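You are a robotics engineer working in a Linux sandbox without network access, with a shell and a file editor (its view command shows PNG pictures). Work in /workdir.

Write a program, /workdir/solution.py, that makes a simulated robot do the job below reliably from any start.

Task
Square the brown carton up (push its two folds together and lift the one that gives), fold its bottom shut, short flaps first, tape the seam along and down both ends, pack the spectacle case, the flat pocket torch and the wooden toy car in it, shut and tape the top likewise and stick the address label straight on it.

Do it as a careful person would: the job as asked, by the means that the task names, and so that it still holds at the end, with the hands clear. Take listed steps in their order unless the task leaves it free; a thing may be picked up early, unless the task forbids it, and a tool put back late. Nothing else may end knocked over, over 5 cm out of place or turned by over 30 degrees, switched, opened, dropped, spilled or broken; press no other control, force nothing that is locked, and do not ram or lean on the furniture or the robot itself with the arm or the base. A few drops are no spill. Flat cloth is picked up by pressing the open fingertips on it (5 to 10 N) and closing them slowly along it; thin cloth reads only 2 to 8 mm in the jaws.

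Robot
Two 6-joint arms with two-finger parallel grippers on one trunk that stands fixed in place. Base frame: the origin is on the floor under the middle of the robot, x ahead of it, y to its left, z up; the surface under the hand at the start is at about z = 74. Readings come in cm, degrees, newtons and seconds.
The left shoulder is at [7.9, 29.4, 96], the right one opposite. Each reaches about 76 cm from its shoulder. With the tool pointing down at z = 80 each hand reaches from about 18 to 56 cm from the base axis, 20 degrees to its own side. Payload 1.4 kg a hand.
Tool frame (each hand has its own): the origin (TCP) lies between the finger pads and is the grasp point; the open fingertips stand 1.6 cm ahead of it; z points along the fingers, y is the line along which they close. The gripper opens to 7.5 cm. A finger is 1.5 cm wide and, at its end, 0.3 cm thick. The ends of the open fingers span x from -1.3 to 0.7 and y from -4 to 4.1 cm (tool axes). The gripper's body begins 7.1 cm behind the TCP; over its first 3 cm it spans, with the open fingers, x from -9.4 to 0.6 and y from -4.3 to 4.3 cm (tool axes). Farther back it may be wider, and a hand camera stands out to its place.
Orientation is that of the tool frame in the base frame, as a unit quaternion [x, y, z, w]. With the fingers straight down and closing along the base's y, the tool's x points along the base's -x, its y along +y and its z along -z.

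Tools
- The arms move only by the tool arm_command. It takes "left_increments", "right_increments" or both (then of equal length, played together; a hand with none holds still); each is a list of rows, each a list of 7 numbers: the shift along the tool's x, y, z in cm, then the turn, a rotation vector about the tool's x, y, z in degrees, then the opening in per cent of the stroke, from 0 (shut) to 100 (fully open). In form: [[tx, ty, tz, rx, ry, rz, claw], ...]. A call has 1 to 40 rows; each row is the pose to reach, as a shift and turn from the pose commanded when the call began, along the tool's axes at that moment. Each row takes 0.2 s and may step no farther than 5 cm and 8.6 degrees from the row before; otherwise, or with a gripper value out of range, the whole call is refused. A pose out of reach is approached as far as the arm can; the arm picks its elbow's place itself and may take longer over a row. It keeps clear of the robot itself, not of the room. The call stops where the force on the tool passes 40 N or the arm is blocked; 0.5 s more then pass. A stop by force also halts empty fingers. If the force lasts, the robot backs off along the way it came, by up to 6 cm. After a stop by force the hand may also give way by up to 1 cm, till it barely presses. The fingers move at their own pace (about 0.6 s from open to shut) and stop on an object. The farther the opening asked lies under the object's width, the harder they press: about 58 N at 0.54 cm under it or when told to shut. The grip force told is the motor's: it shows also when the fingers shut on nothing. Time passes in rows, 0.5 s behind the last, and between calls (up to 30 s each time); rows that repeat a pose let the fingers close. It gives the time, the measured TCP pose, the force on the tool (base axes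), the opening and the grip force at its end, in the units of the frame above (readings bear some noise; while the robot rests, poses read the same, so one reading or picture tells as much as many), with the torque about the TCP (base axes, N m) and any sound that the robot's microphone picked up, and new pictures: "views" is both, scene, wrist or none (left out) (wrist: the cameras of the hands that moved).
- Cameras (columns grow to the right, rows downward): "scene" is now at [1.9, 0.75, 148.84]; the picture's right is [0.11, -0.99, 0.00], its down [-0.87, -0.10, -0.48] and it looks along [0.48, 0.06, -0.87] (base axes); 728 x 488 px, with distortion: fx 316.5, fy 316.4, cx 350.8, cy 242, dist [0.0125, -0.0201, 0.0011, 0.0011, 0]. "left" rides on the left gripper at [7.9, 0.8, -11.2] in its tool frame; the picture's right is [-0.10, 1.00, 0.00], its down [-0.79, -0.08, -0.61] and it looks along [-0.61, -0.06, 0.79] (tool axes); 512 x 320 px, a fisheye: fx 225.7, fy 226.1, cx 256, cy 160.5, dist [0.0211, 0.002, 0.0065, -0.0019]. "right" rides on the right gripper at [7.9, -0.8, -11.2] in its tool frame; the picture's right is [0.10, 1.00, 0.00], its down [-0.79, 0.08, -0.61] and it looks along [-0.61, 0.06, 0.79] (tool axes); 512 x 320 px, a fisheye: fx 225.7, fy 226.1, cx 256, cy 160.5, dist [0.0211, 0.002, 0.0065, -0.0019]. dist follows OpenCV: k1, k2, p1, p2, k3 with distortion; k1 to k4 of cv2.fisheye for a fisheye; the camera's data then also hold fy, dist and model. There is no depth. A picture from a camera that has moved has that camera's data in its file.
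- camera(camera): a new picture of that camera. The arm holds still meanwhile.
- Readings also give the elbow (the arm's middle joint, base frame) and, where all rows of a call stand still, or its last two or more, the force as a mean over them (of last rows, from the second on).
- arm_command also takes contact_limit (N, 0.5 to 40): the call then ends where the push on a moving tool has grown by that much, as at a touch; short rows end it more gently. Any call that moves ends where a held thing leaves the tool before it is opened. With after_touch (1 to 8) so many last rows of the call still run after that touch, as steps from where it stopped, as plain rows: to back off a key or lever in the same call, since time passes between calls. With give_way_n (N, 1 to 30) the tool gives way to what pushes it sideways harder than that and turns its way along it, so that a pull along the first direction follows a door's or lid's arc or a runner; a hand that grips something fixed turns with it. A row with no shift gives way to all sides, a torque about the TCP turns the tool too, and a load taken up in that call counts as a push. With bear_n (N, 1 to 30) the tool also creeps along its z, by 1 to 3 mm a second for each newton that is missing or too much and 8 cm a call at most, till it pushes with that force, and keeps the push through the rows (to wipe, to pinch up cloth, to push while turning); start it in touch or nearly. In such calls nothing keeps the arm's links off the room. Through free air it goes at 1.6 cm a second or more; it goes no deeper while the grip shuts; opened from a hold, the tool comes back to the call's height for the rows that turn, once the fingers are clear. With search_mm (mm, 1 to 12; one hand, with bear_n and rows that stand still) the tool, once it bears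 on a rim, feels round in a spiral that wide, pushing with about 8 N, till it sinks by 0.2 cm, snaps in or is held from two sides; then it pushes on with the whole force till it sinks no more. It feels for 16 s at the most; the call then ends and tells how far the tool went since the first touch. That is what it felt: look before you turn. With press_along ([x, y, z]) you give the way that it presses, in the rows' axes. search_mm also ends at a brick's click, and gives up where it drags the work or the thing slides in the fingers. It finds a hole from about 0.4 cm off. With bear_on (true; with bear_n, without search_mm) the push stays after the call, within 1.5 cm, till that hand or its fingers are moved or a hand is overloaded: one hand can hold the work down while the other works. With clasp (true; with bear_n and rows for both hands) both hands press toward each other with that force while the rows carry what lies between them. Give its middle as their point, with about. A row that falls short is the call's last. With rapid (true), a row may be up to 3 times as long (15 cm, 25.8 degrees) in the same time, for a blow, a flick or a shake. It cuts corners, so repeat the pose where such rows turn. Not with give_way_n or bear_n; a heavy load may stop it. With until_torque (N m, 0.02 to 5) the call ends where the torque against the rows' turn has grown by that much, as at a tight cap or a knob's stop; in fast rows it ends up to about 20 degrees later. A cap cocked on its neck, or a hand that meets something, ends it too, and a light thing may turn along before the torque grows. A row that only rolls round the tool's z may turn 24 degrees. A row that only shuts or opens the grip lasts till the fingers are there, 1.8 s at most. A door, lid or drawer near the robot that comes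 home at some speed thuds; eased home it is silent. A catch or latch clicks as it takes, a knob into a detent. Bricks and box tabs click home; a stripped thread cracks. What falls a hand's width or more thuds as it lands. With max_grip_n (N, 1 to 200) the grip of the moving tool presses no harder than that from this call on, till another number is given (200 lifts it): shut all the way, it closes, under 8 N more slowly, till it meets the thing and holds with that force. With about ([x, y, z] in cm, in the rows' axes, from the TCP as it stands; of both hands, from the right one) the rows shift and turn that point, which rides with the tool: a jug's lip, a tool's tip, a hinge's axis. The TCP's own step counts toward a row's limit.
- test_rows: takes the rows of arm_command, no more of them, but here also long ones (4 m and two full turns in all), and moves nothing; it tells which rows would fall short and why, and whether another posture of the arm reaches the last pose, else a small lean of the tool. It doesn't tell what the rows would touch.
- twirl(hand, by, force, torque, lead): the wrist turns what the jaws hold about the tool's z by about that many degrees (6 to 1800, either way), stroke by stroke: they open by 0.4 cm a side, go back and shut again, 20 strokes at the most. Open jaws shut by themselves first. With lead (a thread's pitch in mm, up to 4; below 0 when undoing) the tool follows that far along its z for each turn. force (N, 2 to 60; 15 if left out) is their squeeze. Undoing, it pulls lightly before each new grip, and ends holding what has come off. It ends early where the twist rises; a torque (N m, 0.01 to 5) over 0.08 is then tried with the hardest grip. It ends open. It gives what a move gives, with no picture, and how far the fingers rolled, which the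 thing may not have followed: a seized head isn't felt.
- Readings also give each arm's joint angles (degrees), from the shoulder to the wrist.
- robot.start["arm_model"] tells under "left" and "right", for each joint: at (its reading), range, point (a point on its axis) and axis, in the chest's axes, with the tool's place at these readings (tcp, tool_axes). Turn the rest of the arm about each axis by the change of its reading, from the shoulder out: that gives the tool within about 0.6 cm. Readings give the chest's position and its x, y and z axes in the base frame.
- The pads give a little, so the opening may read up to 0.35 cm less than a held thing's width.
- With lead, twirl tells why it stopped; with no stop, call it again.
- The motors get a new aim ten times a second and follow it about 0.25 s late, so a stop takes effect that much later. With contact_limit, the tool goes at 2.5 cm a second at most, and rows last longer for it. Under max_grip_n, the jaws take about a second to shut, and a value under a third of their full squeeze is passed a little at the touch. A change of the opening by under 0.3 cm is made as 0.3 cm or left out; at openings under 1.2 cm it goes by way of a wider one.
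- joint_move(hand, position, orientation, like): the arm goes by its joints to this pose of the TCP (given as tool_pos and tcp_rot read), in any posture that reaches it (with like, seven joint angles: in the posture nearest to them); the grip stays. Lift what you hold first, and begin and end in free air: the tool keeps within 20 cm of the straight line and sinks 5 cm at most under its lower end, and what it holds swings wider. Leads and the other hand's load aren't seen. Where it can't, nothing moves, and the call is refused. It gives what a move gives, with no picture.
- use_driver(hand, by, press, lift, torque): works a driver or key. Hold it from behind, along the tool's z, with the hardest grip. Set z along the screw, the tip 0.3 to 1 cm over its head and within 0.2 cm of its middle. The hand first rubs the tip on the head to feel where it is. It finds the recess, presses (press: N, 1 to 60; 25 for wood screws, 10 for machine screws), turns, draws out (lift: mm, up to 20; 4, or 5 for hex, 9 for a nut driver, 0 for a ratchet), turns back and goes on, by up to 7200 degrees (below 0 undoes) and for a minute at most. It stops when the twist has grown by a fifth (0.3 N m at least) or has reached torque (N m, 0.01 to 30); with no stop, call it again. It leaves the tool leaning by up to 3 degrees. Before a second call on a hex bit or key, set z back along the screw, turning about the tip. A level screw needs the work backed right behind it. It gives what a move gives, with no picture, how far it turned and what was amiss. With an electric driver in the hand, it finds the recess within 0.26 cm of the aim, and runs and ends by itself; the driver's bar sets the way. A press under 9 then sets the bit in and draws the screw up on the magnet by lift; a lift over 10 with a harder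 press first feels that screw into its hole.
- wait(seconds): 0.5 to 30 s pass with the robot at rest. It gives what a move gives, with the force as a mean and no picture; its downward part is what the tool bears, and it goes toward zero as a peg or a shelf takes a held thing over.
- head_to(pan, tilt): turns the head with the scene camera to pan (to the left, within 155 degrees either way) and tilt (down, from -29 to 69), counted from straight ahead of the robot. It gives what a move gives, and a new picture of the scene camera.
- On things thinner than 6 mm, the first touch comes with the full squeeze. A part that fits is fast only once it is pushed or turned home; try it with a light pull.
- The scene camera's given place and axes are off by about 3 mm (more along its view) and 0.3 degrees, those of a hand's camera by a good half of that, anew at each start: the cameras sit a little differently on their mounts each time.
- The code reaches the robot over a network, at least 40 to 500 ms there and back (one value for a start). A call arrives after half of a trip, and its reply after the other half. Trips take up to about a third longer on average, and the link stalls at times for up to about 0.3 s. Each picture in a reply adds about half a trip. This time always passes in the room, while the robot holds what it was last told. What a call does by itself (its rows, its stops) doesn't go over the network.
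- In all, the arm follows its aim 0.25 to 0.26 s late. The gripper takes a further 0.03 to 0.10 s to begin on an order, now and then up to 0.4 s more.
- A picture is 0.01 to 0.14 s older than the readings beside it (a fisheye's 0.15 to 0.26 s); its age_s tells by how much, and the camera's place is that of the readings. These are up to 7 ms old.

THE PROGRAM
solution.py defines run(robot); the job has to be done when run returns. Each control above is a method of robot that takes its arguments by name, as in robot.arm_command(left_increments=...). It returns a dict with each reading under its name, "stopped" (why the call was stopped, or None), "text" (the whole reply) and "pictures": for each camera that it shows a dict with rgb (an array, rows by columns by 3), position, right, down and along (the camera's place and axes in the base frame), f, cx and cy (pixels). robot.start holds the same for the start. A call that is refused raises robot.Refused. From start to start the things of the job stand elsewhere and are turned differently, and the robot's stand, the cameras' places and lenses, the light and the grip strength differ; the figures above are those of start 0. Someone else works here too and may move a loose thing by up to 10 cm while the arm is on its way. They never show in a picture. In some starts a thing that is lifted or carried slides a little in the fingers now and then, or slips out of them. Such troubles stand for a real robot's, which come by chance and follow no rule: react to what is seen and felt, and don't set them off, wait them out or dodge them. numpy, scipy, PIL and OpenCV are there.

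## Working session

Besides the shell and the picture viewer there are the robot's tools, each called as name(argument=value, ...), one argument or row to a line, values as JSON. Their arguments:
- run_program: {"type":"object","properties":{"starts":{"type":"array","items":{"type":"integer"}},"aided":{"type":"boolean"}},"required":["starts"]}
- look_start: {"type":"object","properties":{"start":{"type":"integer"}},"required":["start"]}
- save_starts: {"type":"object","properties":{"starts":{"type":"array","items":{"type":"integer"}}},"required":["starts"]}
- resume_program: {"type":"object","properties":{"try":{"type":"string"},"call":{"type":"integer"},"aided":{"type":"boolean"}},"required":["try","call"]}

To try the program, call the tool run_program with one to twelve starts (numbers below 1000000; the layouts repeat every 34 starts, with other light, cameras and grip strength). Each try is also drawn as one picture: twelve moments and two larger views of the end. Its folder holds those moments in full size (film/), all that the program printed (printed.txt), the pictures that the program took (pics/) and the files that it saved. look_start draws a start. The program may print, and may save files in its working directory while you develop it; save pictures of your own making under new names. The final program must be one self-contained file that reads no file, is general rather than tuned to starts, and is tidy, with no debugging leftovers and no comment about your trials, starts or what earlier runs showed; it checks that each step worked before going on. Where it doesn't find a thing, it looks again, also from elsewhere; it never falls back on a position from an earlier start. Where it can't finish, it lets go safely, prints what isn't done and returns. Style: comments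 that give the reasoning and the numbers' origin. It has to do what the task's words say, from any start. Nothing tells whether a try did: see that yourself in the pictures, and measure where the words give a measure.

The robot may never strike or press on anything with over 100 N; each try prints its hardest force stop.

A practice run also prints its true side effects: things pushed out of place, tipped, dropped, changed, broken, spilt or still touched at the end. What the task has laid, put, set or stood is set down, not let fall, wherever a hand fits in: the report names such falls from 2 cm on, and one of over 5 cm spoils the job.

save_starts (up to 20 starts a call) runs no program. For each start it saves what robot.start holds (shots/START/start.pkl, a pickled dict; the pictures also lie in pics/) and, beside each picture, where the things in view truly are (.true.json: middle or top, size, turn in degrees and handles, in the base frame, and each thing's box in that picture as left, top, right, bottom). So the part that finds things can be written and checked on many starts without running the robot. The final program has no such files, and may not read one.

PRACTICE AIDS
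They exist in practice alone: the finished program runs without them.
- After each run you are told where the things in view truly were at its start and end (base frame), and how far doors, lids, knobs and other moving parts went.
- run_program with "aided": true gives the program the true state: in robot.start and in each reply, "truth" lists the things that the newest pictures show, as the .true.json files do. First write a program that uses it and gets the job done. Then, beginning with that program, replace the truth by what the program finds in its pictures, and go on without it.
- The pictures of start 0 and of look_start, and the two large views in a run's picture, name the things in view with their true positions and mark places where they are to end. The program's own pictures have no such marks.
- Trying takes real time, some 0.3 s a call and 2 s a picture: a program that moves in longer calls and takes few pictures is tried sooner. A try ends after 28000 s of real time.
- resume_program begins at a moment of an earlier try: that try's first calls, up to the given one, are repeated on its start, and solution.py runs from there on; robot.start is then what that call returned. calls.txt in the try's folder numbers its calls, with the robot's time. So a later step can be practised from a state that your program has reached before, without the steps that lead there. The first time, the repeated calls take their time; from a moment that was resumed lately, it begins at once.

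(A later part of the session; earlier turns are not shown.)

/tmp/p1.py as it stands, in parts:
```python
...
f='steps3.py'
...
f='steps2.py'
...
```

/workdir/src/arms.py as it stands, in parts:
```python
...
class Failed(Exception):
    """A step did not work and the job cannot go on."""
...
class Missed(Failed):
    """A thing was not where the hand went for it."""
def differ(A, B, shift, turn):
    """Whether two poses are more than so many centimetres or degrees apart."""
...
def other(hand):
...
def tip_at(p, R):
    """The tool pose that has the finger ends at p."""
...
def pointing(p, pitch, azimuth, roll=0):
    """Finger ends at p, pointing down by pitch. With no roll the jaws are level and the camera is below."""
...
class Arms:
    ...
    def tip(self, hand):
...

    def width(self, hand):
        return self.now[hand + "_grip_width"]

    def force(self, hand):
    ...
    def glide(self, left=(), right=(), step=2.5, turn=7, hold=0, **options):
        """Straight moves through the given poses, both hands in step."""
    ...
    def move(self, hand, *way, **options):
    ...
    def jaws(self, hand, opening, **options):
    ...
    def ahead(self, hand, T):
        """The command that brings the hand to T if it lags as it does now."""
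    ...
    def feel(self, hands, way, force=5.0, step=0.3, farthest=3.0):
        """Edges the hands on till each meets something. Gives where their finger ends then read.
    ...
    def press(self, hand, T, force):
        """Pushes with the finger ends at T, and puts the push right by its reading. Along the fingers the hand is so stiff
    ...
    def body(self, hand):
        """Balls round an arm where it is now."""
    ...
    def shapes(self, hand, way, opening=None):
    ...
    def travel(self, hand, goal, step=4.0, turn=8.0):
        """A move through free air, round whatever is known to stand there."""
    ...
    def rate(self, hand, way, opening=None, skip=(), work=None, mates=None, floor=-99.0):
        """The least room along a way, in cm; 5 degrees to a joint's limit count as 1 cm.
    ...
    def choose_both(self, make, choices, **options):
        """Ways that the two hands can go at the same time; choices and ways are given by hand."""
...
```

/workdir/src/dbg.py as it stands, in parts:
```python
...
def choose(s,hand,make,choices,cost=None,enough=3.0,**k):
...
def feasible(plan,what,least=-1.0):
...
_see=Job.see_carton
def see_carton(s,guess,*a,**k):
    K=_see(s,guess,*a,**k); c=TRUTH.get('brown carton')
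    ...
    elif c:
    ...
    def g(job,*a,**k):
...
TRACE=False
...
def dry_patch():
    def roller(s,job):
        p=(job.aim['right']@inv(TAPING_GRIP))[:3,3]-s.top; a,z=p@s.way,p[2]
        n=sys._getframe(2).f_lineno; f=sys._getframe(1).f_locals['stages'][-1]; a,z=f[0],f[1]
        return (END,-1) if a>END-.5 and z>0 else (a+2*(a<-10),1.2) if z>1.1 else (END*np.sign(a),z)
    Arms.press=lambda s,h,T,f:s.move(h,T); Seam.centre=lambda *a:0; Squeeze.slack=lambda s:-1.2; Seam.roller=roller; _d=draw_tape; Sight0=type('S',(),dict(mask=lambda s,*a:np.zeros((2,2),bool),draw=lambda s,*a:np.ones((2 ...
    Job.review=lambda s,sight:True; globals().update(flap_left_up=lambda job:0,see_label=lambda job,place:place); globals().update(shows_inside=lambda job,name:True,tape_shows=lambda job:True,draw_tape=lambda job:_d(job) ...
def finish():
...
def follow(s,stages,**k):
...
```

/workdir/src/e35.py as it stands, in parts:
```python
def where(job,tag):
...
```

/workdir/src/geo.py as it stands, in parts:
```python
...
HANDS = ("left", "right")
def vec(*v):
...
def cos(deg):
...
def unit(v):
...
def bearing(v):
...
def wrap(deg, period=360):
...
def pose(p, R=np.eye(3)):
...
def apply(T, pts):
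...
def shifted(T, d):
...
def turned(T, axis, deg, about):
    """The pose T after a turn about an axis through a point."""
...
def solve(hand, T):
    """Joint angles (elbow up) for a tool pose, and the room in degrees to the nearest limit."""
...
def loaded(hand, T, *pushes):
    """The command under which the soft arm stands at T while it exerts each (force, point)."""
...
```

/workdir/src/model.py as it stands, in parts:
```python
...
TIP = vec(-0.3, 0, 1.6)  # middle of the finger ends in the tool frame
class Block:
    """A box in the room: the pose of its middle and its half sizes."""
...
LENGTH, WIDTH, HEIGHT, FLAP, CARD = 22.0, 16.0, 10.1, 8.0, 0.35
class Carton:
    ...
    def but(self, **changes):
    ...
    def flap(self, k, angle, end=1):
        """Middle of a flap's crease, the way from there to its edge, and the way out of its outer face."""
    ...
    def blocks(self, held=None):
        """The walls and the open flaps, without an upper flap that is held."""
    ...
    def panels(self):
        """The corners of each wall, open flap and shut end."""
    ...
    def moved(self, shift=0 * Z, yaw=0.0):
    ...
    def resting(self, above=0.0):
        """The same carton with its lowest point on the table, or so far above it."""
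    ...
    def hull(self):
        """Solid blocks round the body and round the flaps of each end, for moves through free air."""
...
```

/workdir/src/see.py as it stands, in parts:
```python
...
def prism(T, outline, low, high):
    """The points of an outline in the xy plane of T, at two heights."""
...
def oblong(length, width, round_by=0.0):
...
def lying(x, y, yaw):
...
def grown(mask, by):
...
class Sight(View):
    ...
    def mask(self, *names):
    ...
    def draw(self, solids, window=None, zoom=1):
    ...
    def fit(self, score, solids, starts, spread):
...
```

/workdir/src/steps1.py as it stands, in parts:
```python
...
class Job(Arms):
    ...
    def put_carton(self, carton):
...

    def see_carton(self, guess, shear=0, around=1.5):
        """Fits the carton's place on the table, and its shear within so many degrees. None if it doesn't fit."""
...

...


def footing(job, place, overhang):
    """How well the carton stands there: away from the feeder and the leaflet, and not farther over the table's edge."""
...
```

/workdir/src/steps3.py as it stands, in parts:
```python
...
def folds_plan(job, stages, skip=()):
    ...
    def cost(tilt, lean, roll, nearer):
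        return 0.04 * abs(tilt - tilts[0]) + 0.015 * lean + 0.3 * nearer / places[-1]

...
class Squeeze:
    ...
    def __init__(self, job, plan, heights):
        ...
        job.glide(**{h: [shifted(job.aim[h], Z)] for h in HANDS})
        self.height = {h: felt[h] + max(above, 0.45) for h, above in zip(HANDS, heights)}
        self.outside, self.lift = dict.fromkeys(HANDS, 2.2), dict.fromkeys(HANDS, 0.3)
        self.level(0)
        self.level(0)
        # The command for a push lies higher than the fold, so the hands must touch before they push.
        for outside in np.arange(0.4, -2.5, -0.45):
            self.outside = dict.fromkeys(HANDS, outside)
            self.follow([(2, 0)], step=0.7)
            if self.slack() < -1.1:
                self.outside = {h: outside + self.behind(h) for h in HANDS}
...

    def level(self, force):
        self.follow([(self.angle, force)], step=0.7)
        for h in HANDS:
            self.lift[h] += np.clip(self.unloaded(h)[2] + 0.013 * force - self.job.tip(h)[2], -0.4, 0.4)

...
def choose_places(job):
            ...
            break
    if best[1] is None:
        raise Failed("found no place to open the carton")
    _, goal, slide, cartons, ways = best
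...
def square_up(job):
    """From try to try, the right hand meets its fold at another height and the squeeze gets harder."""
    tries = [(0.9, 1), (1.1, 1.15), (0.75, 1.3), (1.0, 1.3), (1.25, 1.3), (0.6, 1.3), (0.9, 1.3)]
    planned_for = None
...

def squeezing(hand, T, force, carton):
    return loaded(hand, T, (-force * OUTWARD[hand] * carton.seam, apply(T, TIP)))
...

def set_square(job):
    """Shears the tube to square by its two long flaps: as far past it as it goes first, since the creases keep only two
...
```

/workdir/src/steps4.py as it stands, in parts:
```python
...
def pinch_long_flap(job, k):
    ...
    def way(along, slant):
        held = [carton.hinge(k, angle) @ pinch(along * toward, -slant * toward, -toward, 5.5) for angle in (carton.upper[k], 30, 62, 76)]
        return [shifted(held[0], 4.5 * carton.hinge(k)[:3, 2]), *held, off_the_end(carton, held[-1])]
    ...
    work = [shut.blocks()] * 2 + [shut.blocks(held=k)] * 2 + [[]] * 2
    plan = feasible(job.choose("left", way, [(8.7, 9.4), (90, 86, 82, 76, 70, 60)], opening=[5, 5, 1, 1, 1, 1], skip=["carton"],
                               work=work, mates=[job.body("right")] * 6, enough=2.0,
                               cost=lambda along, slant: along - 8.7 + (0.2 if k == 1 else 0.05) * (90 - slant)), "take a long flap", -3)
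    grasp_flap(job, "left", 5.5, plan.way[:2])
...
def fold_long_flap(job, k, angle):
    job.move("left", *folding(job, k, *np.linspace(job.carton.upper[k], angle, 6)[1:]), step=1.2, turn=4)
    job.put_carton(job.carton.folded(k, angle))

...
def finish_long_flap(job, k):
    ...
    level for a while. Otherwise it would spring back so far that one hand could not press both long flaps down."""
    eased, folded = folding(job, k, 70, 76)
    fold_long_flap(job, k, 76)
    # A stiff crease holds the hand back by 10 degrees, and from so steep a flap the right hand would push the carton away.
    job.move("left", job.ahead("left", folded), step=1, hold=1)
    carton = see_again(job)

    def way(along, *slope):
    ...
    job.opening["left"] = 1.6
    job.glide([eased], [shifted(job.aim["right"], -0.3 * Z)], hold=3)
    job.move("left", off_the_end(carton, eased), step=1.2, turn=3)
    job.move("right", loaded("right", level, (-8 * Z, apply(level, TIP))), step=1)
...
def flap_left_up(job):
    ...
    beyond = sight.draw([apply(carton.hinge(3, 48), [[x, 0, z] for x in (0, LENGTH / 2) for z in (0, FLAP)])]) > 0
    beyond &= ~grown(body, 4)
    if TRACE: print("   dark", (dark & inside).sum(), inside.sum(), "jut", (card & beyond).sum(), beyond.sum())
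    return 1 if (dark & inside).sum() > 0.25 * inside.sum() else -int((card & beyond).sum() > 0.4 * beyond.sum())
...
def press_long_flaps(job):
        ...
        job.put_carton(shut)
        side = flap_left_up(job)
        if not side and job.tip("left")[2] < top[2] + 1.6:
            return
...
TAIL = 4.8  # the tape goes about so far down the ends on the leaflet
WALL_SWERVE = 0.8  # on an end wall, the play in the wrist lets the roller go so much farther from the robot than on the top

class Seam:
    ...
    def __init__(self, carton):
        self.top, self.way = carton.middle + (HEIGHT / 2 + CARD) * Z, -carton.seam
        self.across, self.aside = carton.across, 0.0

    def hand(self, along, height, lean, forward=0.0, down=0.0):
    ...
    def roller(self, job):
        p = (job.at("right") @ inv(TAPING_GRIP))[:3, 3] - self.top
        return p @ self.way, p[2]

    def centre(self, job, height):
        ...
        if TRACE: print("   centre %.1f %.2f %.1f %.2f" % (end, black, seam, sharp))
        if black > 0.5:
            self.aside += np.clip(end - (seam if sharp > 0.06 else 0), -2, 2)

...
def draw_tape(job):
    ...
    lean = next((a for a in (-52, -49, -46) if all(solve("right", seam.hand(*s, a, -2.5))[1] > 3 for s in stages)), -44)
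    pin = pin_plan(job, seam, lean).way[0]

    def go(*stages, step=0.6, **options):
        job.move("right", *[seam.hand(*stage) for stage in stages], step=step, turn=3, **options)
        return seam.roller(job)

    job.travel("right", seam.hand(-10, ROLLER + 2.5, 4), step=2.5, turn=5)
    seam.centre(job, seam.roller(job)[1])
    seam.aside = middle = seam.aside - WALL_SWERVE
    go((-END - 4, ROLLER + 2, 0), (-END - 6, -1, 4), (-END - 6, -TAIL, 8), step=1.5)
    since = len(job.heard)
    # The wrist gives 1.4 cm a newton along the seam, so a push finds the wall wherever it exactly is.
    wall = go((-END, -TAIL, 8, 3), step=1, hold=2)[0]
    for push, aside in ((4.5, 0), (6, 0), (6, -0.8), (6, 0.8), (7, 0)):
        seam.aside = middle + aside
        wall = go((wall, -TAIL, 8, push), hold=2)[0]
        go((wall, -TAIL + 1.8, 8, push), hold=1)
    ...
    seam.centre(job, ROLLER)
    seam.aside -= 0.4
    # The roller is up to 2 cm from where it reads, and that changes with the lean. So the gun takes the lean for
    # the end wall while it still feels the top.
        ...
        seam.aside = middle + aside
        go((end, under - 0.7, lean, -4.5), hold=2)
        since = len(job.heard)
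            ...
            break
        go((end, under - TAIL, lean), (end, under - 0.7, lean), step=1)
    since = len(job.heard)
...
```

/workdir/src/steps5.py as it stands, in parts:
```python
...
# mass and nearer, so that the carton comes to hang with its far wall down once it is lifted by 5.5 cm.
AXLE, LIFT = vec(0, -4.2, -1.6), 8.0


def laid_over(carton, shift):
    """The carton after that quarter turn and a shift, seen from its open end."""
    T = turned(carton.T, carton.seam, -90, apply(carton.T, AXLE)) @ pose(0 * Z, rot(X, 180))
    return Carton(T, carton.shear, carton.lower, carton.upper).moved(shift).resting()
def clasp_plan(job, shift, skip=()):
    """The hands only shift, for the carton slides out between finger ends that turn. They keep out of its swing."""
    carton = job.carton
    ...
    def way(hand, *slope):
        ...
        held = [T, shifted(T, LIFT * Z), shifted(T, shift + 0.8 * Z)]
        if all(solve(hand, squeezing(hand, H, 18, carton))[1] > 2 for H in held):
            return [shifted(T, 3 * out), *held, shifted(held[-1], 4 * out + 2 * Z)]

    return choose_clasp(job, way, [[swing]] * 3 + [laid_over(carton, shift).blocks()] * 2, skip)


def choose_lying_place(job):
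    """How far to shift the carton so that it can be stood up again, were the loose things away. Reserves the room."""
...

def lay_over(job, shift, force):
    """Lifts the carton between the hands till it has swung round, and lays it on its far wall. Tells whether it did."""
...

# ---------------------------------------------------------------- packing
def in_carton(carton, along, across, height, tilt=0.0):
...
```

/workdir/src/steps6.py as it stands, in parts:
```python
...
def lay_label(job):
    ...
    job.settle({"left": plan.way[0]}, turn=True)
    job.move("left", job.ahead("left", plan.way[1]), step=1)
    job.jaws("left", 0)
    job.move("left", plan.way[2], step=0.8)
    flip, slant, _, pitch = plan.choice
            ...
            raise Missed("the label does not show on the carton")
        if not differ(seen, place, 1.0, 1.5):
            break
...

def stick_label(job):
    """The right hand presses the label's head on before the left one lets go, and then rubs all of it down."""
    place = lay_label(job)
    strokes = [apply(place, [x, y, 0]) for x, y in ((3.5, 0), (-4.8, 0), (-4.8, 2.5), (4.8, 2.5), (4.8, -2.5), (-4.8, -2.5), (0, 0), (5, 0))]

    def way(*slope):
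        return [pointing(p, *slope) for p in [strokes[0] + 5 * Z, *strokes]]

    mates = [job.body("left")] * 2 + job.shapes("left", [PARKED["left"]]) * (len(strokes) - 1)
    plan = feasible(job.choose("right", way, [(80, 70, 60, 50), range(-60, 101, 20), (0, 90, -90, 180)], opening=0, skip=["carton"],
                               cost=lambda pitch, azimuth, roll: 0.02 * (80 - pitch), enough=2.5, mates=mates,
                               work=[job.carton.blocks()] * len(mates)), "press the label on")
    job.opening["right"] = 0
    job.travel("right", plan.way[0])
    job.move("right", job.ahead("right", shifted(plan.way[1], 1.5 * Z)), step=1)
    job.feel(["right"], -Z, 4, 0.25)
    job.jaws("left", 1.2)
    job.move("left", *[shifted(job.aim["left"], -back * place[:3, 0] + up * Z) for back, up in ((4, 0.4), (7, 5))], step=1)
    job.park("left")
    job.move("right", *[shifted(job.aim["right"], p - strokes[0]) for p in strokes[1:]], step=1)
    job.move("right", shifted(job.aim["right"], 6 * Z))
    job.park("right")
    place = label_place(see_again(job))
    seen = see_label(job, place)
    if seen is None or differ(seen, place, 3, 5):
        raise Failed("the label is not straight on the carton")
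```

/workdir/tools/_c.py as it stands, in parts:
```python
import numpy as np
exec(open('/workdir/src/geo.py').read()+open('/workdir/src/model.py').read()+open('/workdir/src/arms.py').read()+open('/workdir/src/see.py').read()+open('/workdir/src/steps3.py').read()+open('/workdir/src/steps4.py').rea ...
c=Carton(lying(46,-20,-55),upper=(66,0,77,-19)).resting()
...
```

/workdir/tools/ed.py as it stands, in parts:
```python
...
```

```bash
cd /workdir; cp -r src /tmp/src_078; cat > /tmp/edit1.py <<'EOF'
exec(open('/workdir/tools/ed.py').read())
edit('arms.py','''    def width(self, hand):''','''    def lag(self, hand):
        return self.tip(hand) - apply(self.aim[hand], TIP)

    def width(self, hand):''')
# ---- A
edit('steps4.py',
'-toward, 5.5) for angle in (carton.upper[k], 30, 62, 76)]','-toward, 6.3) for angle in (carton.upper[k], 30, 62, 78)]',
'[(8.7, 9.4), (90, 86','[(9.0, 9.4), (90, 86',
'cost=lambda along, slant: along - 8.7 +','cost=lambda along, slant: along - 9.0 +',
'''    job.move("left", *folding(job, k, *np.linspace(job.carton.upper[k], angle, 6)[1:]), step=1.2, turn=4)
''','''    angles = np.linspace(job.carton.upper[k], angle, 2 + int(abs(angle - job.carton.upper[k]) / 8))
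    job.move("left", *folding(job, k, *angles[1:]), step=1.2, turn=4)
''',
'''    eased, folded = folding(job, k, 70, 76)
    fold_long_flap(job, k, 76)
    # A stiff crease holds the hand back by 10 degrees, and from so steep a flap the right hand would push the carton away.
    job.move("left", job.ahead("left", folded), step=1, hold=1)
    carton = see_again(job)
''','''    fold_long_flap(job, k, 60)
    for angle in range(64, 81, 4):
        lag = job.lag("left")
        fold_long_flap(job, k, angle)
        # Once that finger is caught on the end wall, the hand tips the carton and lags by 1.3 cm more with each step.
        if (job.lag("left") - lag)[2] > 0.45:
            fold_long_flap(job, k, angle - 4)
            break
    eased, carton = *folding(job, k, job.carton.upper[k] - 4), see_again(job)
''',
'''    job.glide([eased], [shifted(job.aim["right"], -0.3 * Z)], hold=3)
''','''    # From a flap that is steeper than 75 degrees, which is 1.7 cm over level here, the right hand would push the carton away.
    sink = max(0.3, job.tip("right")[2] - apply(plan.way[2], TIP)[2] - 1.7)
    job.glide([eased], [shifted(job.aim["right"], -sink * Z)], step=0.5, hold=3)
''')
# ---- G
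edit('steps1.py','''    def see_carton(self, guess, shear=0, around=1.5):''','''    def printed(self, sight):
        """The leaflet's pixels. Its drawings have the card's colour."""
        return grown(sight.draw(KINDS["leaflet"].solids(self.places["leaflet"])), 2)

    def see_carton(self, guess, shear=0, around=1.5):''')
swap('steps1.py','    def see_carton(','def footing(','''    def fit_carton(self, sight, guess, shear, around):
        """Fits the carton's place on the table, and its shear within so many degrees. None if it doesn't fit."""
        def model(x, y, yaw, more=0):
            return guess.but(shear=guess.shear + more).moved(vec(x, y, 0), yaw).resting()

        hidden = sight.behind(np.vstack([self.body(hand) for hand in HANDS]), 0.7) & ~sight.mask("table")
        score = np.where(sight.mask("card", "tape"), ~self.printed(sight), -1.0 * ~(hidden | sight.mask("red", "blue", "lime")))
        shifts = np.linspace(-around, around, 2 * int(around / 2.5) + 1)
        shears = [(more,) for more in np.linspace(-shear, shear, 5)] if shear else [()]
        starts = [(x, y, 0, *more) for x in shifts for y in shifts for more in shears]
        found, share, against = sight.fit(score, lambda *p: model(*p).panels(), starts, (2, 2, 8, 10)[:len(starts[0])])
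        drawn = sight.draw(model(*found).panels())
        known = [solid for name, T in self.places.items() for solid in KINDS[name].solids(T)]
        beside = sight.mask("card") & grown(drawn, 20) & ~grown(drawn | sight.draw(known), 2)
        if TRACE > 1: print("      fit %.2f %.2f %.3f" % (share, against, beside.sum() / drawn.sum()))
        return model(*found) if share > 0.25 and against < 0.08 and beside.sum() < 0.06 * drawn.sum() else None

    def see_carton(self, guess, shear=0):
        """Looks for the carton near the guess and then up to 10 cm from it, each time from three head poses."""
        for around, head in itertools.product((1.5, 10), HEAD_POSES[:3]):
            sight = self.look(head=head)
            self.review(sight)
            carton = self.fit_carton(sight, guess, shear, around)
            if carton:
                self.put_carton(carton)
                return carton
        return None


''')
edit('steps4.py','''    beyond &= ~grown(body, 4)
''','''    beyond &= ~grown(body, 4) & ~job.printed(sight)
''','''        side = flap_left_up(job)
''','''        side = 0 if carton.upper is None else flap_left_up(job)
''')
# ---- F
edit('steps3.py',
'''        return 0.04 * abs(tilt - tilts[0]) + 0.015 * lean + 0.3''','''        # At a lean of 50 degrees the hand's camera is as low as the finger ends.
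        return 0.04 * abs(tilt - tilts[0]) + 0.015 * lean + 0.06 * max(0, lean - 40) + 0.3''',
'max(above, 0.45) for h','max(above, 0.35) for h',
'''        self.level(0)
        self.level(0)
        # The command for a push lies higher than the fold, so the hands must touch before they push.
        for outside in np.arange(0.4, -2.5, -0.45):
            self.outside = dict.fromkeys(HANDS, outside)
            self.follow([(2, 0)], step=0.7)
''','''        self.level(0)
        # The command for a push lies higher than the fold, so the hands must touch before they push.
        for outside in np.arange(1.9, -2.5, -0.45):
            self.outside = dict.fromkeys(HANDS, outside)
            self.level(0, 0.8)
''',
'''    def level(self, force):''','''    def level(self, force, share=1.0):''',
'''np.clip(self.unloaded(h)[2] + 0.013 * force - self.job.tip(h)[2], -0.4, 0.4)''','''np.clip(share * (self.unloaded(h)[2] + 0.013 * force - self.job.tip(h)[2]), -0.4, 0.4)''',
'tries = [(0.9, 1), (1.1, 1.15), (0.75, 1.3), (1.0, 1.3), (1.25, 1.3), (0.6, 1.3), (0.9, 1.3)]',
'tries = [(1.1, 1.1), (1.2, 1.2), (0.95, 1.3), (1.3, 1.3), (1.05, 1.3), (0.8, 1.3), (1.15, 1.3)]')
# ---- C
swap('steps3.py','def squeezing(','def set_square(','''def squeezing(hand, T, push):
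    return loaded(hand, T, (push, apply(T, TIP)))


def choose_clasp(job, way, work, rolls, skip=()):
    return job.choose_both(way, [range(0, 91, 15), (25, 30, 35, 45, 60, 75), rolls], opening=0, enough=2.5, work=work,
                           cost=lambda pitch, inward, roll: 0.01 * (75 - inward), skip=["carton", *skip])


def carry_clasped(job, ways, force):
    """Takes the carton between the finger ends along ways that begin and end clear of it. Tells whether it was still there.

    A stiff hand's push changes by all its size within the error of its place, so the squeeze is put right by its reading.
    """
    def inward(hand, i):
        return unit(apply(ways[other(hand)][i], TIP) - apply(ways[hand][i], TIP))

    def command(hand, i, push, nearer):
        return shifted(squeezing(hand, ways[hand][i], push * inward(hand, i)), nearer * inward(hand, i))

    def squeeze(*stages, hold=0):
        job.glide(**{h: [command(h, *stage) for stage in stages] for h in HANDS}, step=0.7, hold=hold)
        return -np.mean([job.force(h) @ inward(h, 1) for h in HANDS])

    for hand in HANDS:
        job.opening[hand] = 0
        job.travel(hand, ways[hand][0])
    if not still_there(job):
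        return False
    give = np.mean([inward(h, 1) @ (apply(command(h, 1, force, 0), TIP) - apply(ways[h][1], TIP)) for h in HANDS]) / force
    free, nearer, last = squeeze((1, 0, -1.3), hold=2), 0.0, len(ways["left"]) - 2
    for _ in range(5):
        lacking = force + free - squeeze((1, force, nearer), hold=2)
        if TRACE: print("   clasp %.1f lacking %.1f nearer %.1f give %.2f" % (free, lacking, nearer, give))
        if lacking < force / 4:
            break
        nearer += np.clip(give * lacking, 0.25, 0.7)
    squeeze(*[(i, force, nearer) for i in range(2, last + 1)], (last, 0, 0))
    job.glide(**{hand: ways[hand][-1:] for hand in HANDS}, step=1.2)
    return True


def slide_to(job, place, shift, turn):
    """Slides the standing carton between two finger ends, unless it is within so many centimetres and degrees of the place.

    The carton lines up with where the finger ends truly are, so a further try aims off by as much as the last one missed.
    """
    goal = aim = job.carton.but(T=place).resting()
    for _ in range(4):
        carton = job.carton
        if not differ(carton.T, goal.T, shift, turn):
            return

        def way(hand, *slope):
            T, there = [on_end_wall(c, hand, 0 * Z, *slope) for c in (carton, aim)]
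            there = tip_at(apply(there, TIP), T[:3, :3])
            return [shifted(T, 3 * OUTWARD[hand] * carton.seam), T, there, shifted(there, 3 * OUTWARD[hand] * aim.seam + 2 * Z)]

        plan = choose_clasp(job, way, [carton.blocks()] * 2 + [aim.blocks()] * 2, (0, 90, -90, 180))
        if plan.score < -1.5:
            return
        if carry_clasped(job, plan.way, 9):
            job.put_carton(goal)
            aim = aim.moved(yaw=np.clip(wrap(bearing(goal.seam) - bearing(see_again(job).seam)), -8, 8))


''')
# ---- B
edit('steps4.py',
'''WALL_SWERVE = 0.8  # on an end wall, the play in the wrist lets the roller go so much farther from the robot than on the top''',
'''WALL_SWERVE = 0.45  # on the left end, the play in the wrist lets the roller go so much farther from the robot than it reads''',
'''        self.across, self.aside = carton.across, 0.0
''','''        self.across = carton.across
        self.line = self.aside = 0.0  # across the seam: where the roller should read, and where it is told to go for that
''',
'''        return p @ self.way, p[2]
''','''        return p @ self.way, p[2], p @ self.across

    def go(self, job, *stages, step=0.6, **options):
        """As the gun leans, the soft wrist lets the roller stray by up to 2 cm, so each move steers it back to its line."""
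        self.aside = np.clip(self.aside + np.clip(0.8 * (self.line - self.roller(job)[2]), -1.5, 1.5), -4, 4)
        job.move("right", *[self.hand(*stage) for stage in stages], step=step, turn=3, **options)
        return self.roller(job)[:2]
''',
'''        if black > 0.5:
            self.aside += np.clip(end - (seam if sharp > 0.06 else 0), -2, 2)''','''        if black > 0.2:
            self.line = np.clip(self.roller(job)[2] + end - (seam if sharp > 0.06 else 0), -2.5, 2.5)''',
'''    pin = pin_plan(job, seam, lean).way[0]

    def go(*stages, step=0.6, **options):
        job.move("right", *[seam.hand(*stage) for stage in stages], step=step, turn=3, **options)
        return seam.roller(job)

''','''    pin, go = pin_plan(job, seam, lean).way[0], partial(seam.go, job)
''',
'''    seam.aside = middle = seam.aside - WALL_SWERVE
    go((-END - 4, ROLLER + 2, 0), (-END - 6, -1, 4), (-END - 6, -TAIL, 8), step=1.5)
    since = len(job.heard)
''','''    go((-END - 4, ROLLER + 2, 0), (-END - 6, -1, 4), (-END - 6, -TAIL, 8), step=1.5)
    since, middle = len(job.heard), seam.line
''',
'''        seam.aside = middle + aside
        wall = go''','''        seam.line = middle + aside
        wall = go''',
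'''    seam.aside -= 0.4
''','',
'''    seam.aside = middle = seam.aside - WALL_SWERVE
    end = go((end, under - 1, lean), (end - 2.5, under - 1, lean, -3), hold=2)[0]
    for aside in (0, -0.9, 0.9):
        seam.aside = middle + aside
''','''    seam.line = middle = seam.line - WALL_SWERVE
    # A roller that came back any higher would ride on the edge and push the carton along.
    under -= max(0, go((end + 0.3, under - 1.2, lean))[1] - under + 1.2)
    end = go((end, under - 1.2, lean), (end - 2.5, under - 1.2, lean, -3), hold=2)[0]
    for aside in (0, -0.9, 0.9):
        seam.line = middle + aside
''',
'go((end, under - 0.7, lean, -4.5), hold=2)','go((end, under - 0.9, lean, -4.5), hold=2)',
'(end, under - 0.7, lean), step=1)','(end, under - 0.9, lean), step=1)')
# ---- D
edit('steps5.py',
'''    """The hands only shift, for the carton slides out between finger ends that turn. They keep out of its swing."""''',
'''    """The hands only shift, for the carton slides out between finger ends that turn. They keep out of its swing, and
    touch it with a corner: a finger's end that lies flat on the wall would keep it from swinging."""''',
'''        if all(solve(hand, squeezing(hand, H, 18, carton))[1] > 2 for H in held):''',
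'''        if abs(T[:3, 0] @ out) > 0.36 and all(solve(hand, squeezing(hand, H, -CLASP * out))[1] > 2 for H in held):''',
'.blocks()] * 2, skip)','.blocks()] * 2, (0, 180, 120, -120, 135, -135), skip)',
'AXLE, LIFT = vec(0, -4.2, -1.6), 8.0','AXLE, LIFT = vec(0, -4.2, -1.6), 8.0\nCLASP = 14  # N; the fingers hold on card with a seventh of their push, and the carton weighs 1 N',
'''def laid_over(carton, shift):
    """The carton after that quarter turn and a shift, seen from its open end."""
    T = turned(carton.T, carton.seam, -90, apply''','''def laid_over(carton, shift, turn=90):
    """The carton after such a turn and a shift, seen from its open end."""
    T = turned(carton.T, carton.seam, -turn, apply''')
swap('steps5.py','def lay_over(','# ---------------------------------------------------------------- packing','''def tail_share(sight, carton):
    """How much of the tape on the left end shows where it would be."""
    middle = vec(-LENGTH / 2 - CARD, 0, (1 if carton.upper is None else -1) * (HEIGHT / 2 - 1.8))
    return sight.mask("tape")[sight.draw([prism(carton.T @ pose(middle), oblong(0, 4), -1.8, 1.8)]) > 0].mean()


def see_which(job, *guesses):
    """Tells which way up the carton has come to rest. Its outlines are much alike, so the tape has the last word."""
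    job.park(*HANDS)
    for head in HEAD_POSES[:3]:
        sight = job.look(head=head)
        fits = [job.fit_carton(sight, guess, 0, 7.5) for guess in guesses]
        shares = [tail_share(sight, carton) if carton else 0 for carton in fits]
        if TRACE: print("   which", shares)
        if max(shares) > 0.3:
            return job.put_carton(fits[np.argmax(shares)])
    raise Failed("lost sight of the carton")


def lay_over(job):
    """Lifts the carton between the hands till it has swung round, and lays it on its far wall."""
    shift = choose_lying_place(job)
    make_room(job)
    carton = job.carton
    if carry_clasped(job, feasible(clasp_plan(job, shift), "clasp the carton", -2).way, CLASP):
        job.blocks["carton"] += laid_over(carton, shift).hull()
        see_which(job, carton.moved(shift), laid_over(carton, shift), laid_over(carton, shift, 180))
    job.reserve()


def turn_over(job):
    """A quarter turn between the hands, and another one by a flap."""
    for _ in range(6):
        if job.carton.upper is None:
            lay_over(job)
    if job.carton.upper is None:
        raise Failed("the carton did not swing over")
    if job.carton.axis[2] < 0.5:
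        stand_up(job)
        steer(job, "left")
        off_flap(job, "left", 1)
        job.park("left")
        see_again(job)
    slide_to(job, job.bench, 3, 7)


''')
edit('steps5.py','''    if best[1] is None:
        raise Failed("found no place to turn the carton over")''','''    if best[0] < -1 and differ(job.carton.T, job.carton.but(T=job.bench).resting().T, 2, 5) and first:
        slide_to(job, job.bench, 2, 5)
        return choose_lying_place(job, False)
    if best[1] is None:
        raise Failed("found no place to turn the carton over")''','def choose_lying_place(job):','def choose_lying_place(job, first=True):')
# ---- E
edit('steps6.py','''    job.move("left", job.ahead("left", plan.way[1]), step=1)
    job.jaws("left", 0)
''','''    for back in (0, 0.6, 1.2):
        job.move("left", job.ahead("left", shifted(plan.way[1], -back * label[:3, 0])), step=1)
        job.jaws("left", 0)
        # With the feeder's plate between them, the jaws read 0.3 cm.
        if job.width("left") < 0.15:
            break
        job.jaws("left", 4)
    else:
        job.move("left", plan.way[0])
        raise Missed("cannot get hold of the label")
''','differ(seen, place, 1.0, 1.5)','differ(seen, place, 1.2, 2.5)')
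swap('steps6.py','def stick_label(',None,'''def stick_label(job):
    """The right hand presses the label's head on before the left one lets go, and then rubs all of it down. That would
    drag the carton along, so the left hand holds it by the near flap."""
    place, carton = lay_label(job), job.carton
    strokes = [apply(place, [x, y, 0]) for x, y in ((3.5, 0), (-4.8, 0), (-4.8, 2.5), (4.8, 2.5), (4.8, -2.5), (-4.8, -2.5), (0, 0), (5, 0))]
    corner = apply(carton.T, [-8.5, -4.5, HEIGHT / 2 + CARD])
    pin = feasible(job.choose("left", lambda pitch, swing: come_down(pointing(corner, pitch, bearing(carton.seam) + swing)),
                              [(25, 35, 45), (-15, 0, 15)], cost=lambda pitch, swing: 0.03 * abs(pitch - 35) + 0.02 * abs(swing),
                              opening=0, skip=["carton"], work=[carton.blocks()] * 2, enough=2.0), "hold the carton").way

    def way(*slope):
        return [pointing(p, *slope) for p in [strokes[0] + 5 * Z, *strokes]]

    mates = [job.body("left")] * 2 + job.shapes("left", pin[1:], 0) * (len(strokes) - 1)
    plan = feasible(job.choose("right", way, [(80, 70, 60, 50), range(-60, 101, 20), (0, 90, -90, 180)], opening=0, skip=["carton"],
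                               cost=lambda pitch, azimuth, roll: 0.02 * (80 - pitch), enough=2.5, mates=mates,
                               work=[carton.blocks()] * len(mates)), "press the label on")
    job.opening["right"] = 0
    job.travel("right", plan.way[0])
    job.move("right", job.ahead("right", shifted(plan.way[1], 1.5 * Z)), step=1)
    job.feel(["right"], -Z, 4, 0.25)
    job.jaws("left", 1.2)
    job.move("left", *[shifted(job.aim["left"], -back * place[:3, 0] + up * Z) for back, up in ((4, 0.4), (7, 5))], step=1)
    job.opening["left"] = 0
    job.travel("left", pin[0])
    job.press("left", pin[1], -18 * Z)
    job.move("right", *[shifted(job.aim["right"], p - strokes[0]) for p in strokes[1:]], step=1)
    job.move("right", shifted(job.aim["right"], 6 * Z))
    job.move("left", pin[0], step=1.2)
    job.park(*HANDS)
    place = label_place(see_again(job))
    seen = see_label(job, place)
    if seen is None or differ(seen, place, 3, 5):
        raise Failed("the label is not straight on the carton")
''')
edit('dbg.py','''        return (END,-1) if a>END-.5 and z>0 else (a+2*(a<-10),1.2) if z>1.1 else (END*np.sign(a),z)''','''        return (END,-1,0) if a>END-.5 and z>0 else (a+2*(a<-10),1.2,0) if z>1.1 else (END*np.sign(a),z,0)''',
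'''n=sys._getframe(2).f_lineno; f=sys._getframe(1).f_locals['stages'][-1]; a,z=f[0],f[1]''','''f=sys._getframe(1).f_locals.get('stages',[(0,3)])[-1]; a,z=f[0],f[1]''',
'''globals().update(flap_left_up=lambda job:0,''','''globals().update(see_which=lambda job,*g:job.put_carton(g[1]) or job.park(*HANDS),flap_left_up=lambda job:0,''')
EOF
./py /tmp/edit1.py; cat tools/dry.py
```

```text
# offline run of solution.py with a perfect robot and perception: ./py tools/dry.py [-v] layouts...
import sys,pickle,glob,os,copy,time,io,contextlib,numpy as np
from scipy.spatial.transform import Rotation as Rot
F=pickle.load(open('/workdir/view/found.pkl','rb')); src=open('/workdir/solution.py').read()
st0=pickle.load(open(glob.glob('/workdir/runs/040_start0/log.pkl')[0],'rb'))[0]
NAMES={'carton':'brown carton','tape gun':'blue tape gun','leaflet':'carton leaflet','label':'address label'}
def one(n):
    g={}; exec(src,g); g['DRY']=True; g['VERBOSE']='-vv' in sys.argv
    class R:
        class Refused(Exception): pass
        def __init__(s): s.s={k:v for k,v in st0.items() if k not in('pictures','truth')}; s.s['text']=''; s.s['stopped']=None; s.start=dict(s.s); s.calls=0
        def arm_command(s,**k):
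            job=g['JOB'][0]; s.calls+=1
            for h in('left','right'):
                rows=k.get(h+'_increments')
                if rows:
                    r=rows[-1]; T=job.aim[h]@g['pose'](r[:3],g['from_rotvec'](r[3:6])); m=len(rows); last=np.eye(4)
                    for row in rows:
                        M=g['pose'](row[:3],g['from_rotvec'](row[3:6])); d,a=g['gap'](last,M); last=M; assert d<=5 and a<=8.6,(d,a)
                    s.s[h+'_tool_pos']=list(T[:3,3]); s.s[h+'_tcp_rot']=list(Rot.from_matrix(T[:3,:3]).as_quat())
                    f=sys._getframe(); w=.3
                    while f:
                        if f.f_code.co_name=='take': w=sum(f.f_locals['widths'])/2
                        f=f.f_back
                    s.s[h+'_grip_width']=r[6]*.075 if r[6] else (s.s[h+'_grip_width'] if len(job.load[h]) else w)
            s.s['t']+=m*.2+.8; return dict(s.s)
        def __getattr__(s,n): return lambda **k:dict(s.s)
    J=g['Job']; slid=[]; _sl=g['slide_carton']
    g['slide_carton']=lambda job,goal:(_sl(job,goal),slid.append(goal))
    def look(s,*a,**k): s.outline=F[n]['outline']; s.robot.calls+=1
    def find(s,name,sight):
        if name not in s.places: s.put(name,slid[-1] if name=='carton' and slid else F[n][NAMES.get(name,name)])
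        return True
    def see_carton(s,guess,*a,**k):
        if k.get('shear')==23:
            if not opened: return None
            guess=g['on_its_side'](s.places['carton'],46)
        s.put_carton(guess); return guess
    opened=[]; _oc=g['open_carton']; g['open_carton']=lambda job,goal,*a:(opened.append((job.places['carton'],goal)),_oc(job,goal,*a))
    J.look,J.find,J.see_carton=look,find,see_carton
    if 'dry_patch' in g: g['dry_patch']()
    r=R(); out=io.StringIO(); t=time.time()
    with contextlib.redirect_stdout(out): g['run'](r)
    lines=out.getvalue().split('\n')
    if not any(a.startswith('-v') for a in sys.argv):
        lim=float(os.environ.get('LIM',0.3))
        lines=[l for l in lines if l.startswith(('FAILED','  !!')) or l.startswith('  plan') and float(l.split()[1])<lim]
    b=g['JOB'][0].bench
    return f"{n}: t{r.s['t']:.0f} calls {r.calls} cpu {time.time()-t:.0f} bench {b[0,3]:.0f} {b[1,3]:.0f} {g['bearing'](b[:3,0]):.0f} moves {out.getvalue().count('== moved')}"+''.join(f" slid {T[0,3]:.0f} {T[1,3]:.0f} {g['bearing'](T[:3,0]):.0f}" for T in slid)+''.join(' open %d %d %d'%(A[0,3],A[1,3],g['bearing'](A[:3,0]))+(' -> %d %d %d'%(B[0,3],B[1,3],g['bearing'](B[:3,0])) if g['differ'](A,B,.1,1) else '') for A,B in opened)+''.join('\n   '+l.strip()[:170] for l in lines if l.strip())
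os.chdir('/tmp')
ns=[int(a) for a in sys.argv[1:] if a[0]!='-'] or range(34)
from multiprocessing import Pool
import re,collections
agg=collections.OrderedDict(); heads=[]
with Pool(2) as p:
    for n,o in zip(ns,p.imap(one,ns)):
        if any(a.startswith('-v') for a in sys.argv): print(o,flush=True); continue
        L=o.split('\n'); heads.append(re.sub(r' calls \d+| bench| t\d+','',L[0]))
        for l in L[1:]:
            l=l.strip()
            if l.startswith('plan'): w=l.split(); key=' '.join(w[2:]).split(' (')[0]+' '+' '.join(re.findall(r'[lr] [a-zA-Z0-9/ =-]+@\d+',l.split(')')[-1])); key=re.sub(r'=-?\d+','',key); v=w[1]
            elif l.startswith('!!'): w=l.split(); key='margin '+w[3]+' '+w[-1]; v=w[4]
            else: key=l.split(" ['")[0][:90]+' '+l.split(" ['")[-1][-50:]; v=''
            agg.setdefault(key,[]).append(f'{n}:{v}' if v else str(n))
if '-h' in sys.argv: print(' | '.join(heads))
for k,v in agg.items(): print(k,'=>',' '.join(v[:8]),f'(+{len(v)-8})' if len(v)>8 else '')
```

```bash
cd /workdir; ./build e40; time LIM=0.0 ./py tools/dry.py 0 1 3 4 8 10 17 20 22 12 2>&1 | cut -c1-200
```

```text
clasp the carton l work0/ball22@1 r work0/ball40@2 => 0:-3.2 1:-3.2 3:-3.2 4:-3.2 10:-3.2 17:-3.2 20:-3.2 22:-3.5 
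FAILED Failed('found no way to clasp the carton') turn_over:2408', 'lay_over:2398'] => 0 1 3 4 8 10 17 20 (+2)
clasp the carton l work0/ball8@2 r work0/ball40@1 => 8:-3.2 
reach the carton's folds l label@7 r own@5 => 22:-1.1 
stand the carton up l work6/ball23@10 => 22:-1.0 
reach the carton's folds l own@0 r own@5 => 12:-1.1 
stand the carton up l own@0 => 12:-1.5 
hold the short flaps r mate@3 => 12:-0.1 
clasp the carton l own@0 r work0/ball40@2 => 12:-3.5 
real	2m17.337s
user	4m30.558s
sys	0m0.248s
```

```bash
cd /workdir; cat tools/st.py; cat > /tmp/c1.py <<'EOF'
exec(open('/workdir/tools/st.py').read())
job=load('078_start1','tape_seam')
carton=job.carton; print(carton.middle,bearing(carton.seam))
swing = Block(carton.T @ pose(AXLE + 4 * Z), (LENGTH + 2 * CARD, 28, 36))
for place in (None,(46,-23,-57),(44,-14,-70),(44,-10,-80)):
  if place: carton=carton.but(T=lying(*place)).resting(); swing = Block(carton.T @ pose(AXLE + 4 * Z), (LENGTH + 2 * CARD, 28, 36))
  shift=4*carton.across
  for hand in HANDS:
    res=[]
    for pitch,inward,roll in itertools.product(range(0,91,15),(25,30,35,45,55,65,75),range(-180,180,15)):
        T,out=on_end_wall(carton,hand,AXLE,pitch,inward,roll),OUTWARD[hand]*carton.seam
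        held=[T,shifted(T,LIFT*Z),shifted(T,shift+.8*Z)]
        if not all(solve(hand, squeezing(hand, H, -CLASP * out))[1] > 2 for H in held): continue
        way=[shifted(T,3*out),*held,shifted(held[-1],4*out+2*Z)]
        s=job.rate(hand,way,0,['carton','tape gun',*GOODS],[[swing]]*3+[laid_over(carton,shift).blocks()]*2)
        if s>-1: res.append((round(abs(T[:3,0]@out),2),round(s,1),pitch,inward,roll))
    print(place,hand,sorted(res,reverse=True)[:8])
EOF
./py /tmp/c1.py
```

```text
# exec(open('tools/st.py').read()); job=load('063','lay_gun_down')
import pickle,glob
exec(open('/workdir/solution.py').read().split("RESUME='")[0].split("RESUME=b")[0])
def load(run,tag=None):
    d=glob.glob(f'/workdir/runs/{run}*')[0]; L=pickle.load(open(d+'/log.pkl','rb'))
    if tag is None: i=len(L)-1
    elif isinstance(tag,int): i=tag
    else: i=[j for j,l in enumerate(L) if l.get('tag')==tag][-1]
    snap=[l['job'] for l in L[:i+1] if 'job' in l][-1]
    class R: start=[l for l in L[:i+1] if 'left_tool_pos' in l][-1]
    job=Job(R); j,k=pickle.loads(snap); vars(job).update(unplain(j)); return job
def sight_at(run,i,cam='scene'):
    import json
    d=glob.glob(f'/workdir/runs/{run}*')[0]; pics=[p for p in sorted(glob.glob(d+'/pics/*.png'),key=lambda f:int(os.path.basename(f).split('_')[0])) if not os.path.basename(p).startswith('000')]
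    idx=[int(l.split()[0]) for l in open(d+'/calls.txt') if l.split()[-1] in('camera','head_to')][-len(pics):]
    p=min((abs(k-i),p) for k,p in zip(idx,pics) if cam in os.path.basename(p))[1]
    j=json.load(open(p[:-4]+'.json')); j['rgb']=cv2.imread(p)[...,::-1].copy(); c=table_colour(j['rgb'])
    return Sight(j,c if c is not None else load(run,i).colours['scene'],None if cam=='scene' else load(run,i).at(cam)[:3,3])
[ 42.2 -19.6  79.4] -46.19498542975101
None left [(np.float64(0.45), np.float64(-0.1), 90, 25, -60), (np.float64(0.23), np.float64(-0.1), 90, 25, -75), (np.float64(0.22), np.float64(-0.7), 90, 30, -105), (np.float64(0.0), np.float64(0.0), 90, 30, -90)]
None right [(np.float64(0.45), np.float64(0.5), 45, 25, -60), (np.float64(0.45), np.float64(-0.1), 60, 25, 60), (np.float64(0.45), np.float64(-0.1), 60, 25, -60), (np.float64(0.45), np.float64(-0.1), 30, 25, -60), (np.float64(0.45), np.float64(-0.8), 45, 25, 60), (np.float64(0.43), np.float64(-0.1), 45, 30, 60), (np.float64(0.43), np.float64(-0.9), 30, 30, -60), (np.float64(0.23), np.float64(1.7), 45, 25, -75)]
(46, -23, -57) left [(np.float64(0.58), np.float64(0.4), 45, 35, 45), (np.float64(0.57), np.float64(1.2), 90, 55, -180), (np.float64(0.57), np.float64(1.2), 75, 55, -180), (np.float64(0.55), np.float64(1.2), 90, 55, 165), (np.float64(0.55), np.float64(1.2), 90, 55, -165), (np.float64(0.55), np.float64(1.2), 75, 55, 165), (np.float64(0.55), np.float64(1.2), 75, 55, -165), (np.float64(0.55), np.float64(0.1), 60, 55, 165)]
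(46, -23, -57) right [(np.float64(0.75), np.float64(-0.9), 15, 30, -30), (np.float64(0.61), np.float64(0.4), 30, 30, -45), (np.float64(0.61), np.float64(-0.7), 45, 30, -45), (np.float64(0.61), np.float64(-0.9), 60, 30, 45), (np.float64(0.61), np.float64(-0.9), 45, 30, 45), (np.float64(0.45), np.float64(1.4), 30, 25, -60), (np.float64(0.45), np.float64(0.5), 45, 25, -60), (np.float64(0.45), np.float64(-0.1), 60, 25, 60)]
(44, -14, -70) left [(np.float64(0.71), np.float64(-0.5), 60, 35, 30), (np.float64(0.61), np.float64(1.3), 60, 45, 30), (np.float64(0.61), np.float64(-0.7), 45, 30, 45), (np.float64(0.61), np.float64(-0.9), 90, 30, 45), (np.float64(0.61), np.float64(-0.9), 75, 30, 45), (np.float64(0.61), np.float64(-0.9), 60, 30, 45), (np.float64(0.58), np.float64(2.3), 75, 35, 45), (np.float64(0.58), np.float64(2.3), 60, 35, 45)]
(44, -14, -70) right [(np.float64(0.79), np.float64(-0.3), 15, 35, -15), (np.float64(0.75), np.float64(-0.9), 15, 30, -30), (np.float64(0.71), np.float64(3.8), 60, 45, 0), (np.float64(0.71), np.float64(3.0), 45, 45, 0), (np.float64(0.71), np.float64(1.1), 30, 45, 0), (np.float64(0.71), np.float64(1.1), 15, 35, -30), (np.float64(0.71), np.float64(1.0), 75, 45, 0), (np.float64(0.71), np.float64(0.4), 30, 35, -30)]
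(44, -10, -80) left [(np.float64(0.71), np.float64(-0.5), 90, 35, 30), (np.float64(0.71), np.float64(-0.5), 75, 35, 30), (np.float64(0.71), np.float64(-0.5), 60, 35, 30), (np.float64(0.71), np.float64(-0.5), 45, 35, 30), (np.float64(0.68), np.float64(1.9), 45, 45, 15), (np.float64(0.68), np.float64(1.5), 60, 45, 15), (np.float64(0.61), np.float64(4.5), 60, 45, 30), (np.float64(0.61), np.float64(3.6), 75, 45, 30)]
(44, -10, -80) right [(np.float64(0.79), np.float64(-0.3), 15, 35, -15), (np.float64(0.71), np.float64(4.0), 75, 45, 0), (np.float64(0.71), np.float64(3.8), 60, 45, 0), (np.float64(0.71), np.float64(3.2), 90, 45, 0), (np.float64(0.71), np.float64(3.0), 45, 45, 0), (np.float64(0.71), np.float64(1.1), 30, 45, 0), (np.float64(0.71), np.float64(0.6), 15, 35, -30), (np.float64(0.71), np.float64(0.4), 30, 35, -30)]
```

```bash
cd /workdir; cat > /tmp/c1.py <<'EOF'
exec(open('/workdir/tools/st.py').read())
job=load('078_start3','tape_seam')
carton=job.carton; print(carton.middle,bearing(carton.seam))
for place in ((42,-19.5,-44),(42.5,-19.5,-48),(42.5,-19.5,-52),(46,-23,-57),(42,-25,-60),(44,-18,-62),(44,-14,-70)):
  if place: carton=carton.but(T=lying(*place)).resting(); swing = Block(carton.T @ pose(AXLE + 4 * Z), (LENGTH + 2 * CARD, 28, 36))
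  shift=4*carton.across
  for hand in HANDS:
    res=[]
    for pitch,inward,roll in itertools.product(range(0,91,15),(25,30,35,45,55,65),range(-180,180,15)):
        T,out=on_end_wall(carton,hand,AXLE,pitch,inward,roll),OUTWARD[hand]*carton.seam
        if abs(T[:3,0]@out)<.3: continue
        held=[T,shifted(T,LIFT*Z),shifted(T,shift+.8*Z)]
        if not all(solve(hand, squeezing(hand, H, -CLASP * out))[1] > 2 for H in held): continue
        way=[shifted(T,3*out),*held,shifted(held[-1],4*out+2*Z)]
        s=job.rate(hand,way,0,['carton','tape gun','label','leaflet',*GOODS],[[swing]]*3+[laid_over(carton,shift).blocks()]*2)
        if s>0: res.append((float(round(abs(T[:3,0]@out),2)),float(round(s,1)),pitch,inward,roll))
    print(place,hand,*sorted(res,reverse=True)[:5])
EOF
./py /tmp/c1.py
```

```text
[ 42.1 -19.1  87. ] -46.16300945021619
(42, -19.5, -44) left (0.5, 1.7, 90, 55, -150) (0.5, 1.0, 75, 55, -150) (0.41, 1.6, 90, 55, -135) (0.37, 0.6, 90, 65, -150) (0.35, 1.4, 90, 45, -120)
(42, -19.5, -44) right
(42.5, -19.5, -48) left (0.57, 0.1, 90, 55, -180) (0.55, 1.2, 90, 55, -165) (0.55, 1.2, 75, 55, -165) (0.55, 0.4, 60, 55, -165) (0.5, 2.0, 90, 55, -150)
(42.5, -19.5, -48) right (0.43, 1.7, 30, 30, 60)
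(42.5, -19.5, -52) left (0.57, 1.2, 90, 55, -180) (0.57, 1.2, 75, 55, -180) (0.57, 1.2, 60, 55, -180) (0.55, 1.2, 90, 55, -165) (0.55, 1.2, 75, 55, -165)
(42.5, -19.5, -52) right (0.45, 0.2, 15, 25, -60) (0.43, 2.9, 30, 30, 60) (0.43, 2.2, 15, 30, 60) (0.43, 0.2, 45, 30, 60)
(46, -23, -57) left (0.61, 0.6, 30, 30, 45) (0.58, 0.6, 45, 35, 45) (0.58, 0.2, 30, 35, 45) (0.57, 1.2, 90, 55, -180) (0.57, 1.2, 75, 55, -180)
(46, -23, -57) right (0.61, 0.6, 15, 30, -45) (0.45, 0.8, 15, 25, -60) (0.43, 2.9, 30, 30, 60) (0.43, 2.2, 15, 30, 60) (0.43, 0.8, 15, 30, -60)
(42, -25, -60) left (0.57, 1.2, 90, 55, -180) (0.57, 1.2, 75, 55, -180) (0.57, 1.2, 60, 55, -180) (0.55, 1.2, 90, 55, 165) (0.55, 1.2, 90, 55, -165)
(42, -25, -60) right (0.43, 1.7, 30, 30, 60) (0.43, 1.6, 15, 30, 60) (0.43, 0.2, 45, 30, 60)
(44, -18, -62) left (0.61, 0.9, 45, 45, 30) (0.61, 0.1, 30, 30, 45) (0.58, 1.0, 60, 35, 45) (0.58, 0.5, 45, 35, 45) (0.57, 1.2, 90, 55, -180)
(44, -18, -62) right (0.71, 1.1, 15, 35, -30) (0.71, 0.4, 30, 35, -30) (0.61, 0.6, 30, 30, -45) (0.61, 0.6, 15, 30, -45) (0.58, 3.1, 30, 35, -45)
(44, -14, -70) left (0.71, 0.4, 30, 35, 30) (0.61, 2.5, 45, 45, 30) (0.61, 1.3, 60, 45, 30) (0.61, 0.6, 30, 30, 45) (0.58, 2.3, 75, 35, 45)
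(44, -14, -70) right (0.71, 4.0, 45, 45, 0) (0.71, 3.7, 30, 45, 0) (0.71, 2.0, 60, 45, 0) (0.71, 1.7, 15, 45, 0) (0.71, 1.1, 15, 35, -30)
```

```bash
cd /workdir; cat > /tmp/edit2.py <<'EOF'
exec(open('/workdir/tools/ed.py').read())
swap('steps3.py','def choose_clasp(','def carry_clasped(','''def choose_clasp(job, way, rolls, cost, **rating):
    return job.choose_both(way, [range(0, 91, 15), (25, 30, 35, 45, 55, 65, 75), rolls], cost=cost, opening=0, enough=2.0, **rating)


''')
edit('steps3.py','''        plan = choose_clasp(job, way, [carton.blocks()] * 2 + [aim.blocks()] * 2, (0, 90, -90, 180))
''','''        plan = choose_clasp(job, way, (0, 90, -90, 180), lambda pitch, inward, roll: 0.01 * (75 - inward),
                            work=[carton.blocks()] * 2 + [aim.blocks()] * 2, skip=["carton"])
''')
edit('steps5.py','''    return choose_clasp(job, way, [[swing]] * 3 + [laid_over(carton, shift).blocks()] * 2, (0, 180, 120, -120, 135, -135), skip)
''','''    return choose_clasp(job, way, (0, 30, -30, -45, 60, -60, 150, -150, 180),
                        lambda pitch, inward, roll: 3 * max(0, 0.55 - abs(cos(roll)) * cos(inward)),
                        work=[[swing]] * 3 + [laid_over(carton, shift).blocks()] * 2, skip=["carton", *skip])
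''','if best[0] < -1 and differ','if best[0] < 0 and differ')
EOF
./py /tmp/edit2.py;  ./build e40; time LIM=0.0 ./py tools/dry.py 0 1 3 4 8 10 17 20 22 12 2>&1 | cut -c1-200
```

```text
FAILED Missed('cannot get hold of the label') stick_label:2596', 'lay_label:2569'] => 0 1 3 4 8 10 17 20 (+1)
reach the carton's folds l label@7 r own@5 => 22:-1.1 
stand the carton up l work6/ball23@10 => 22:-1.0 
take a long flap l work3/ball8@3 => 22:-0.1 
reach the carton's folds l own@0 r own@5 => 12:-1.1 
stand the carton up l own@0 => 12:-1.5 
hold the short flaps r mate@3 => 12:-0.1 
take a long flap l own@5 => 12:-8.8 
FAILED Failed('found no way to take a long flap') shut_end:2121', 'pinch_long_flap:1972'] => 12 
real	2m38.870s
user	5m7.372s
sys	0m0.255s
```

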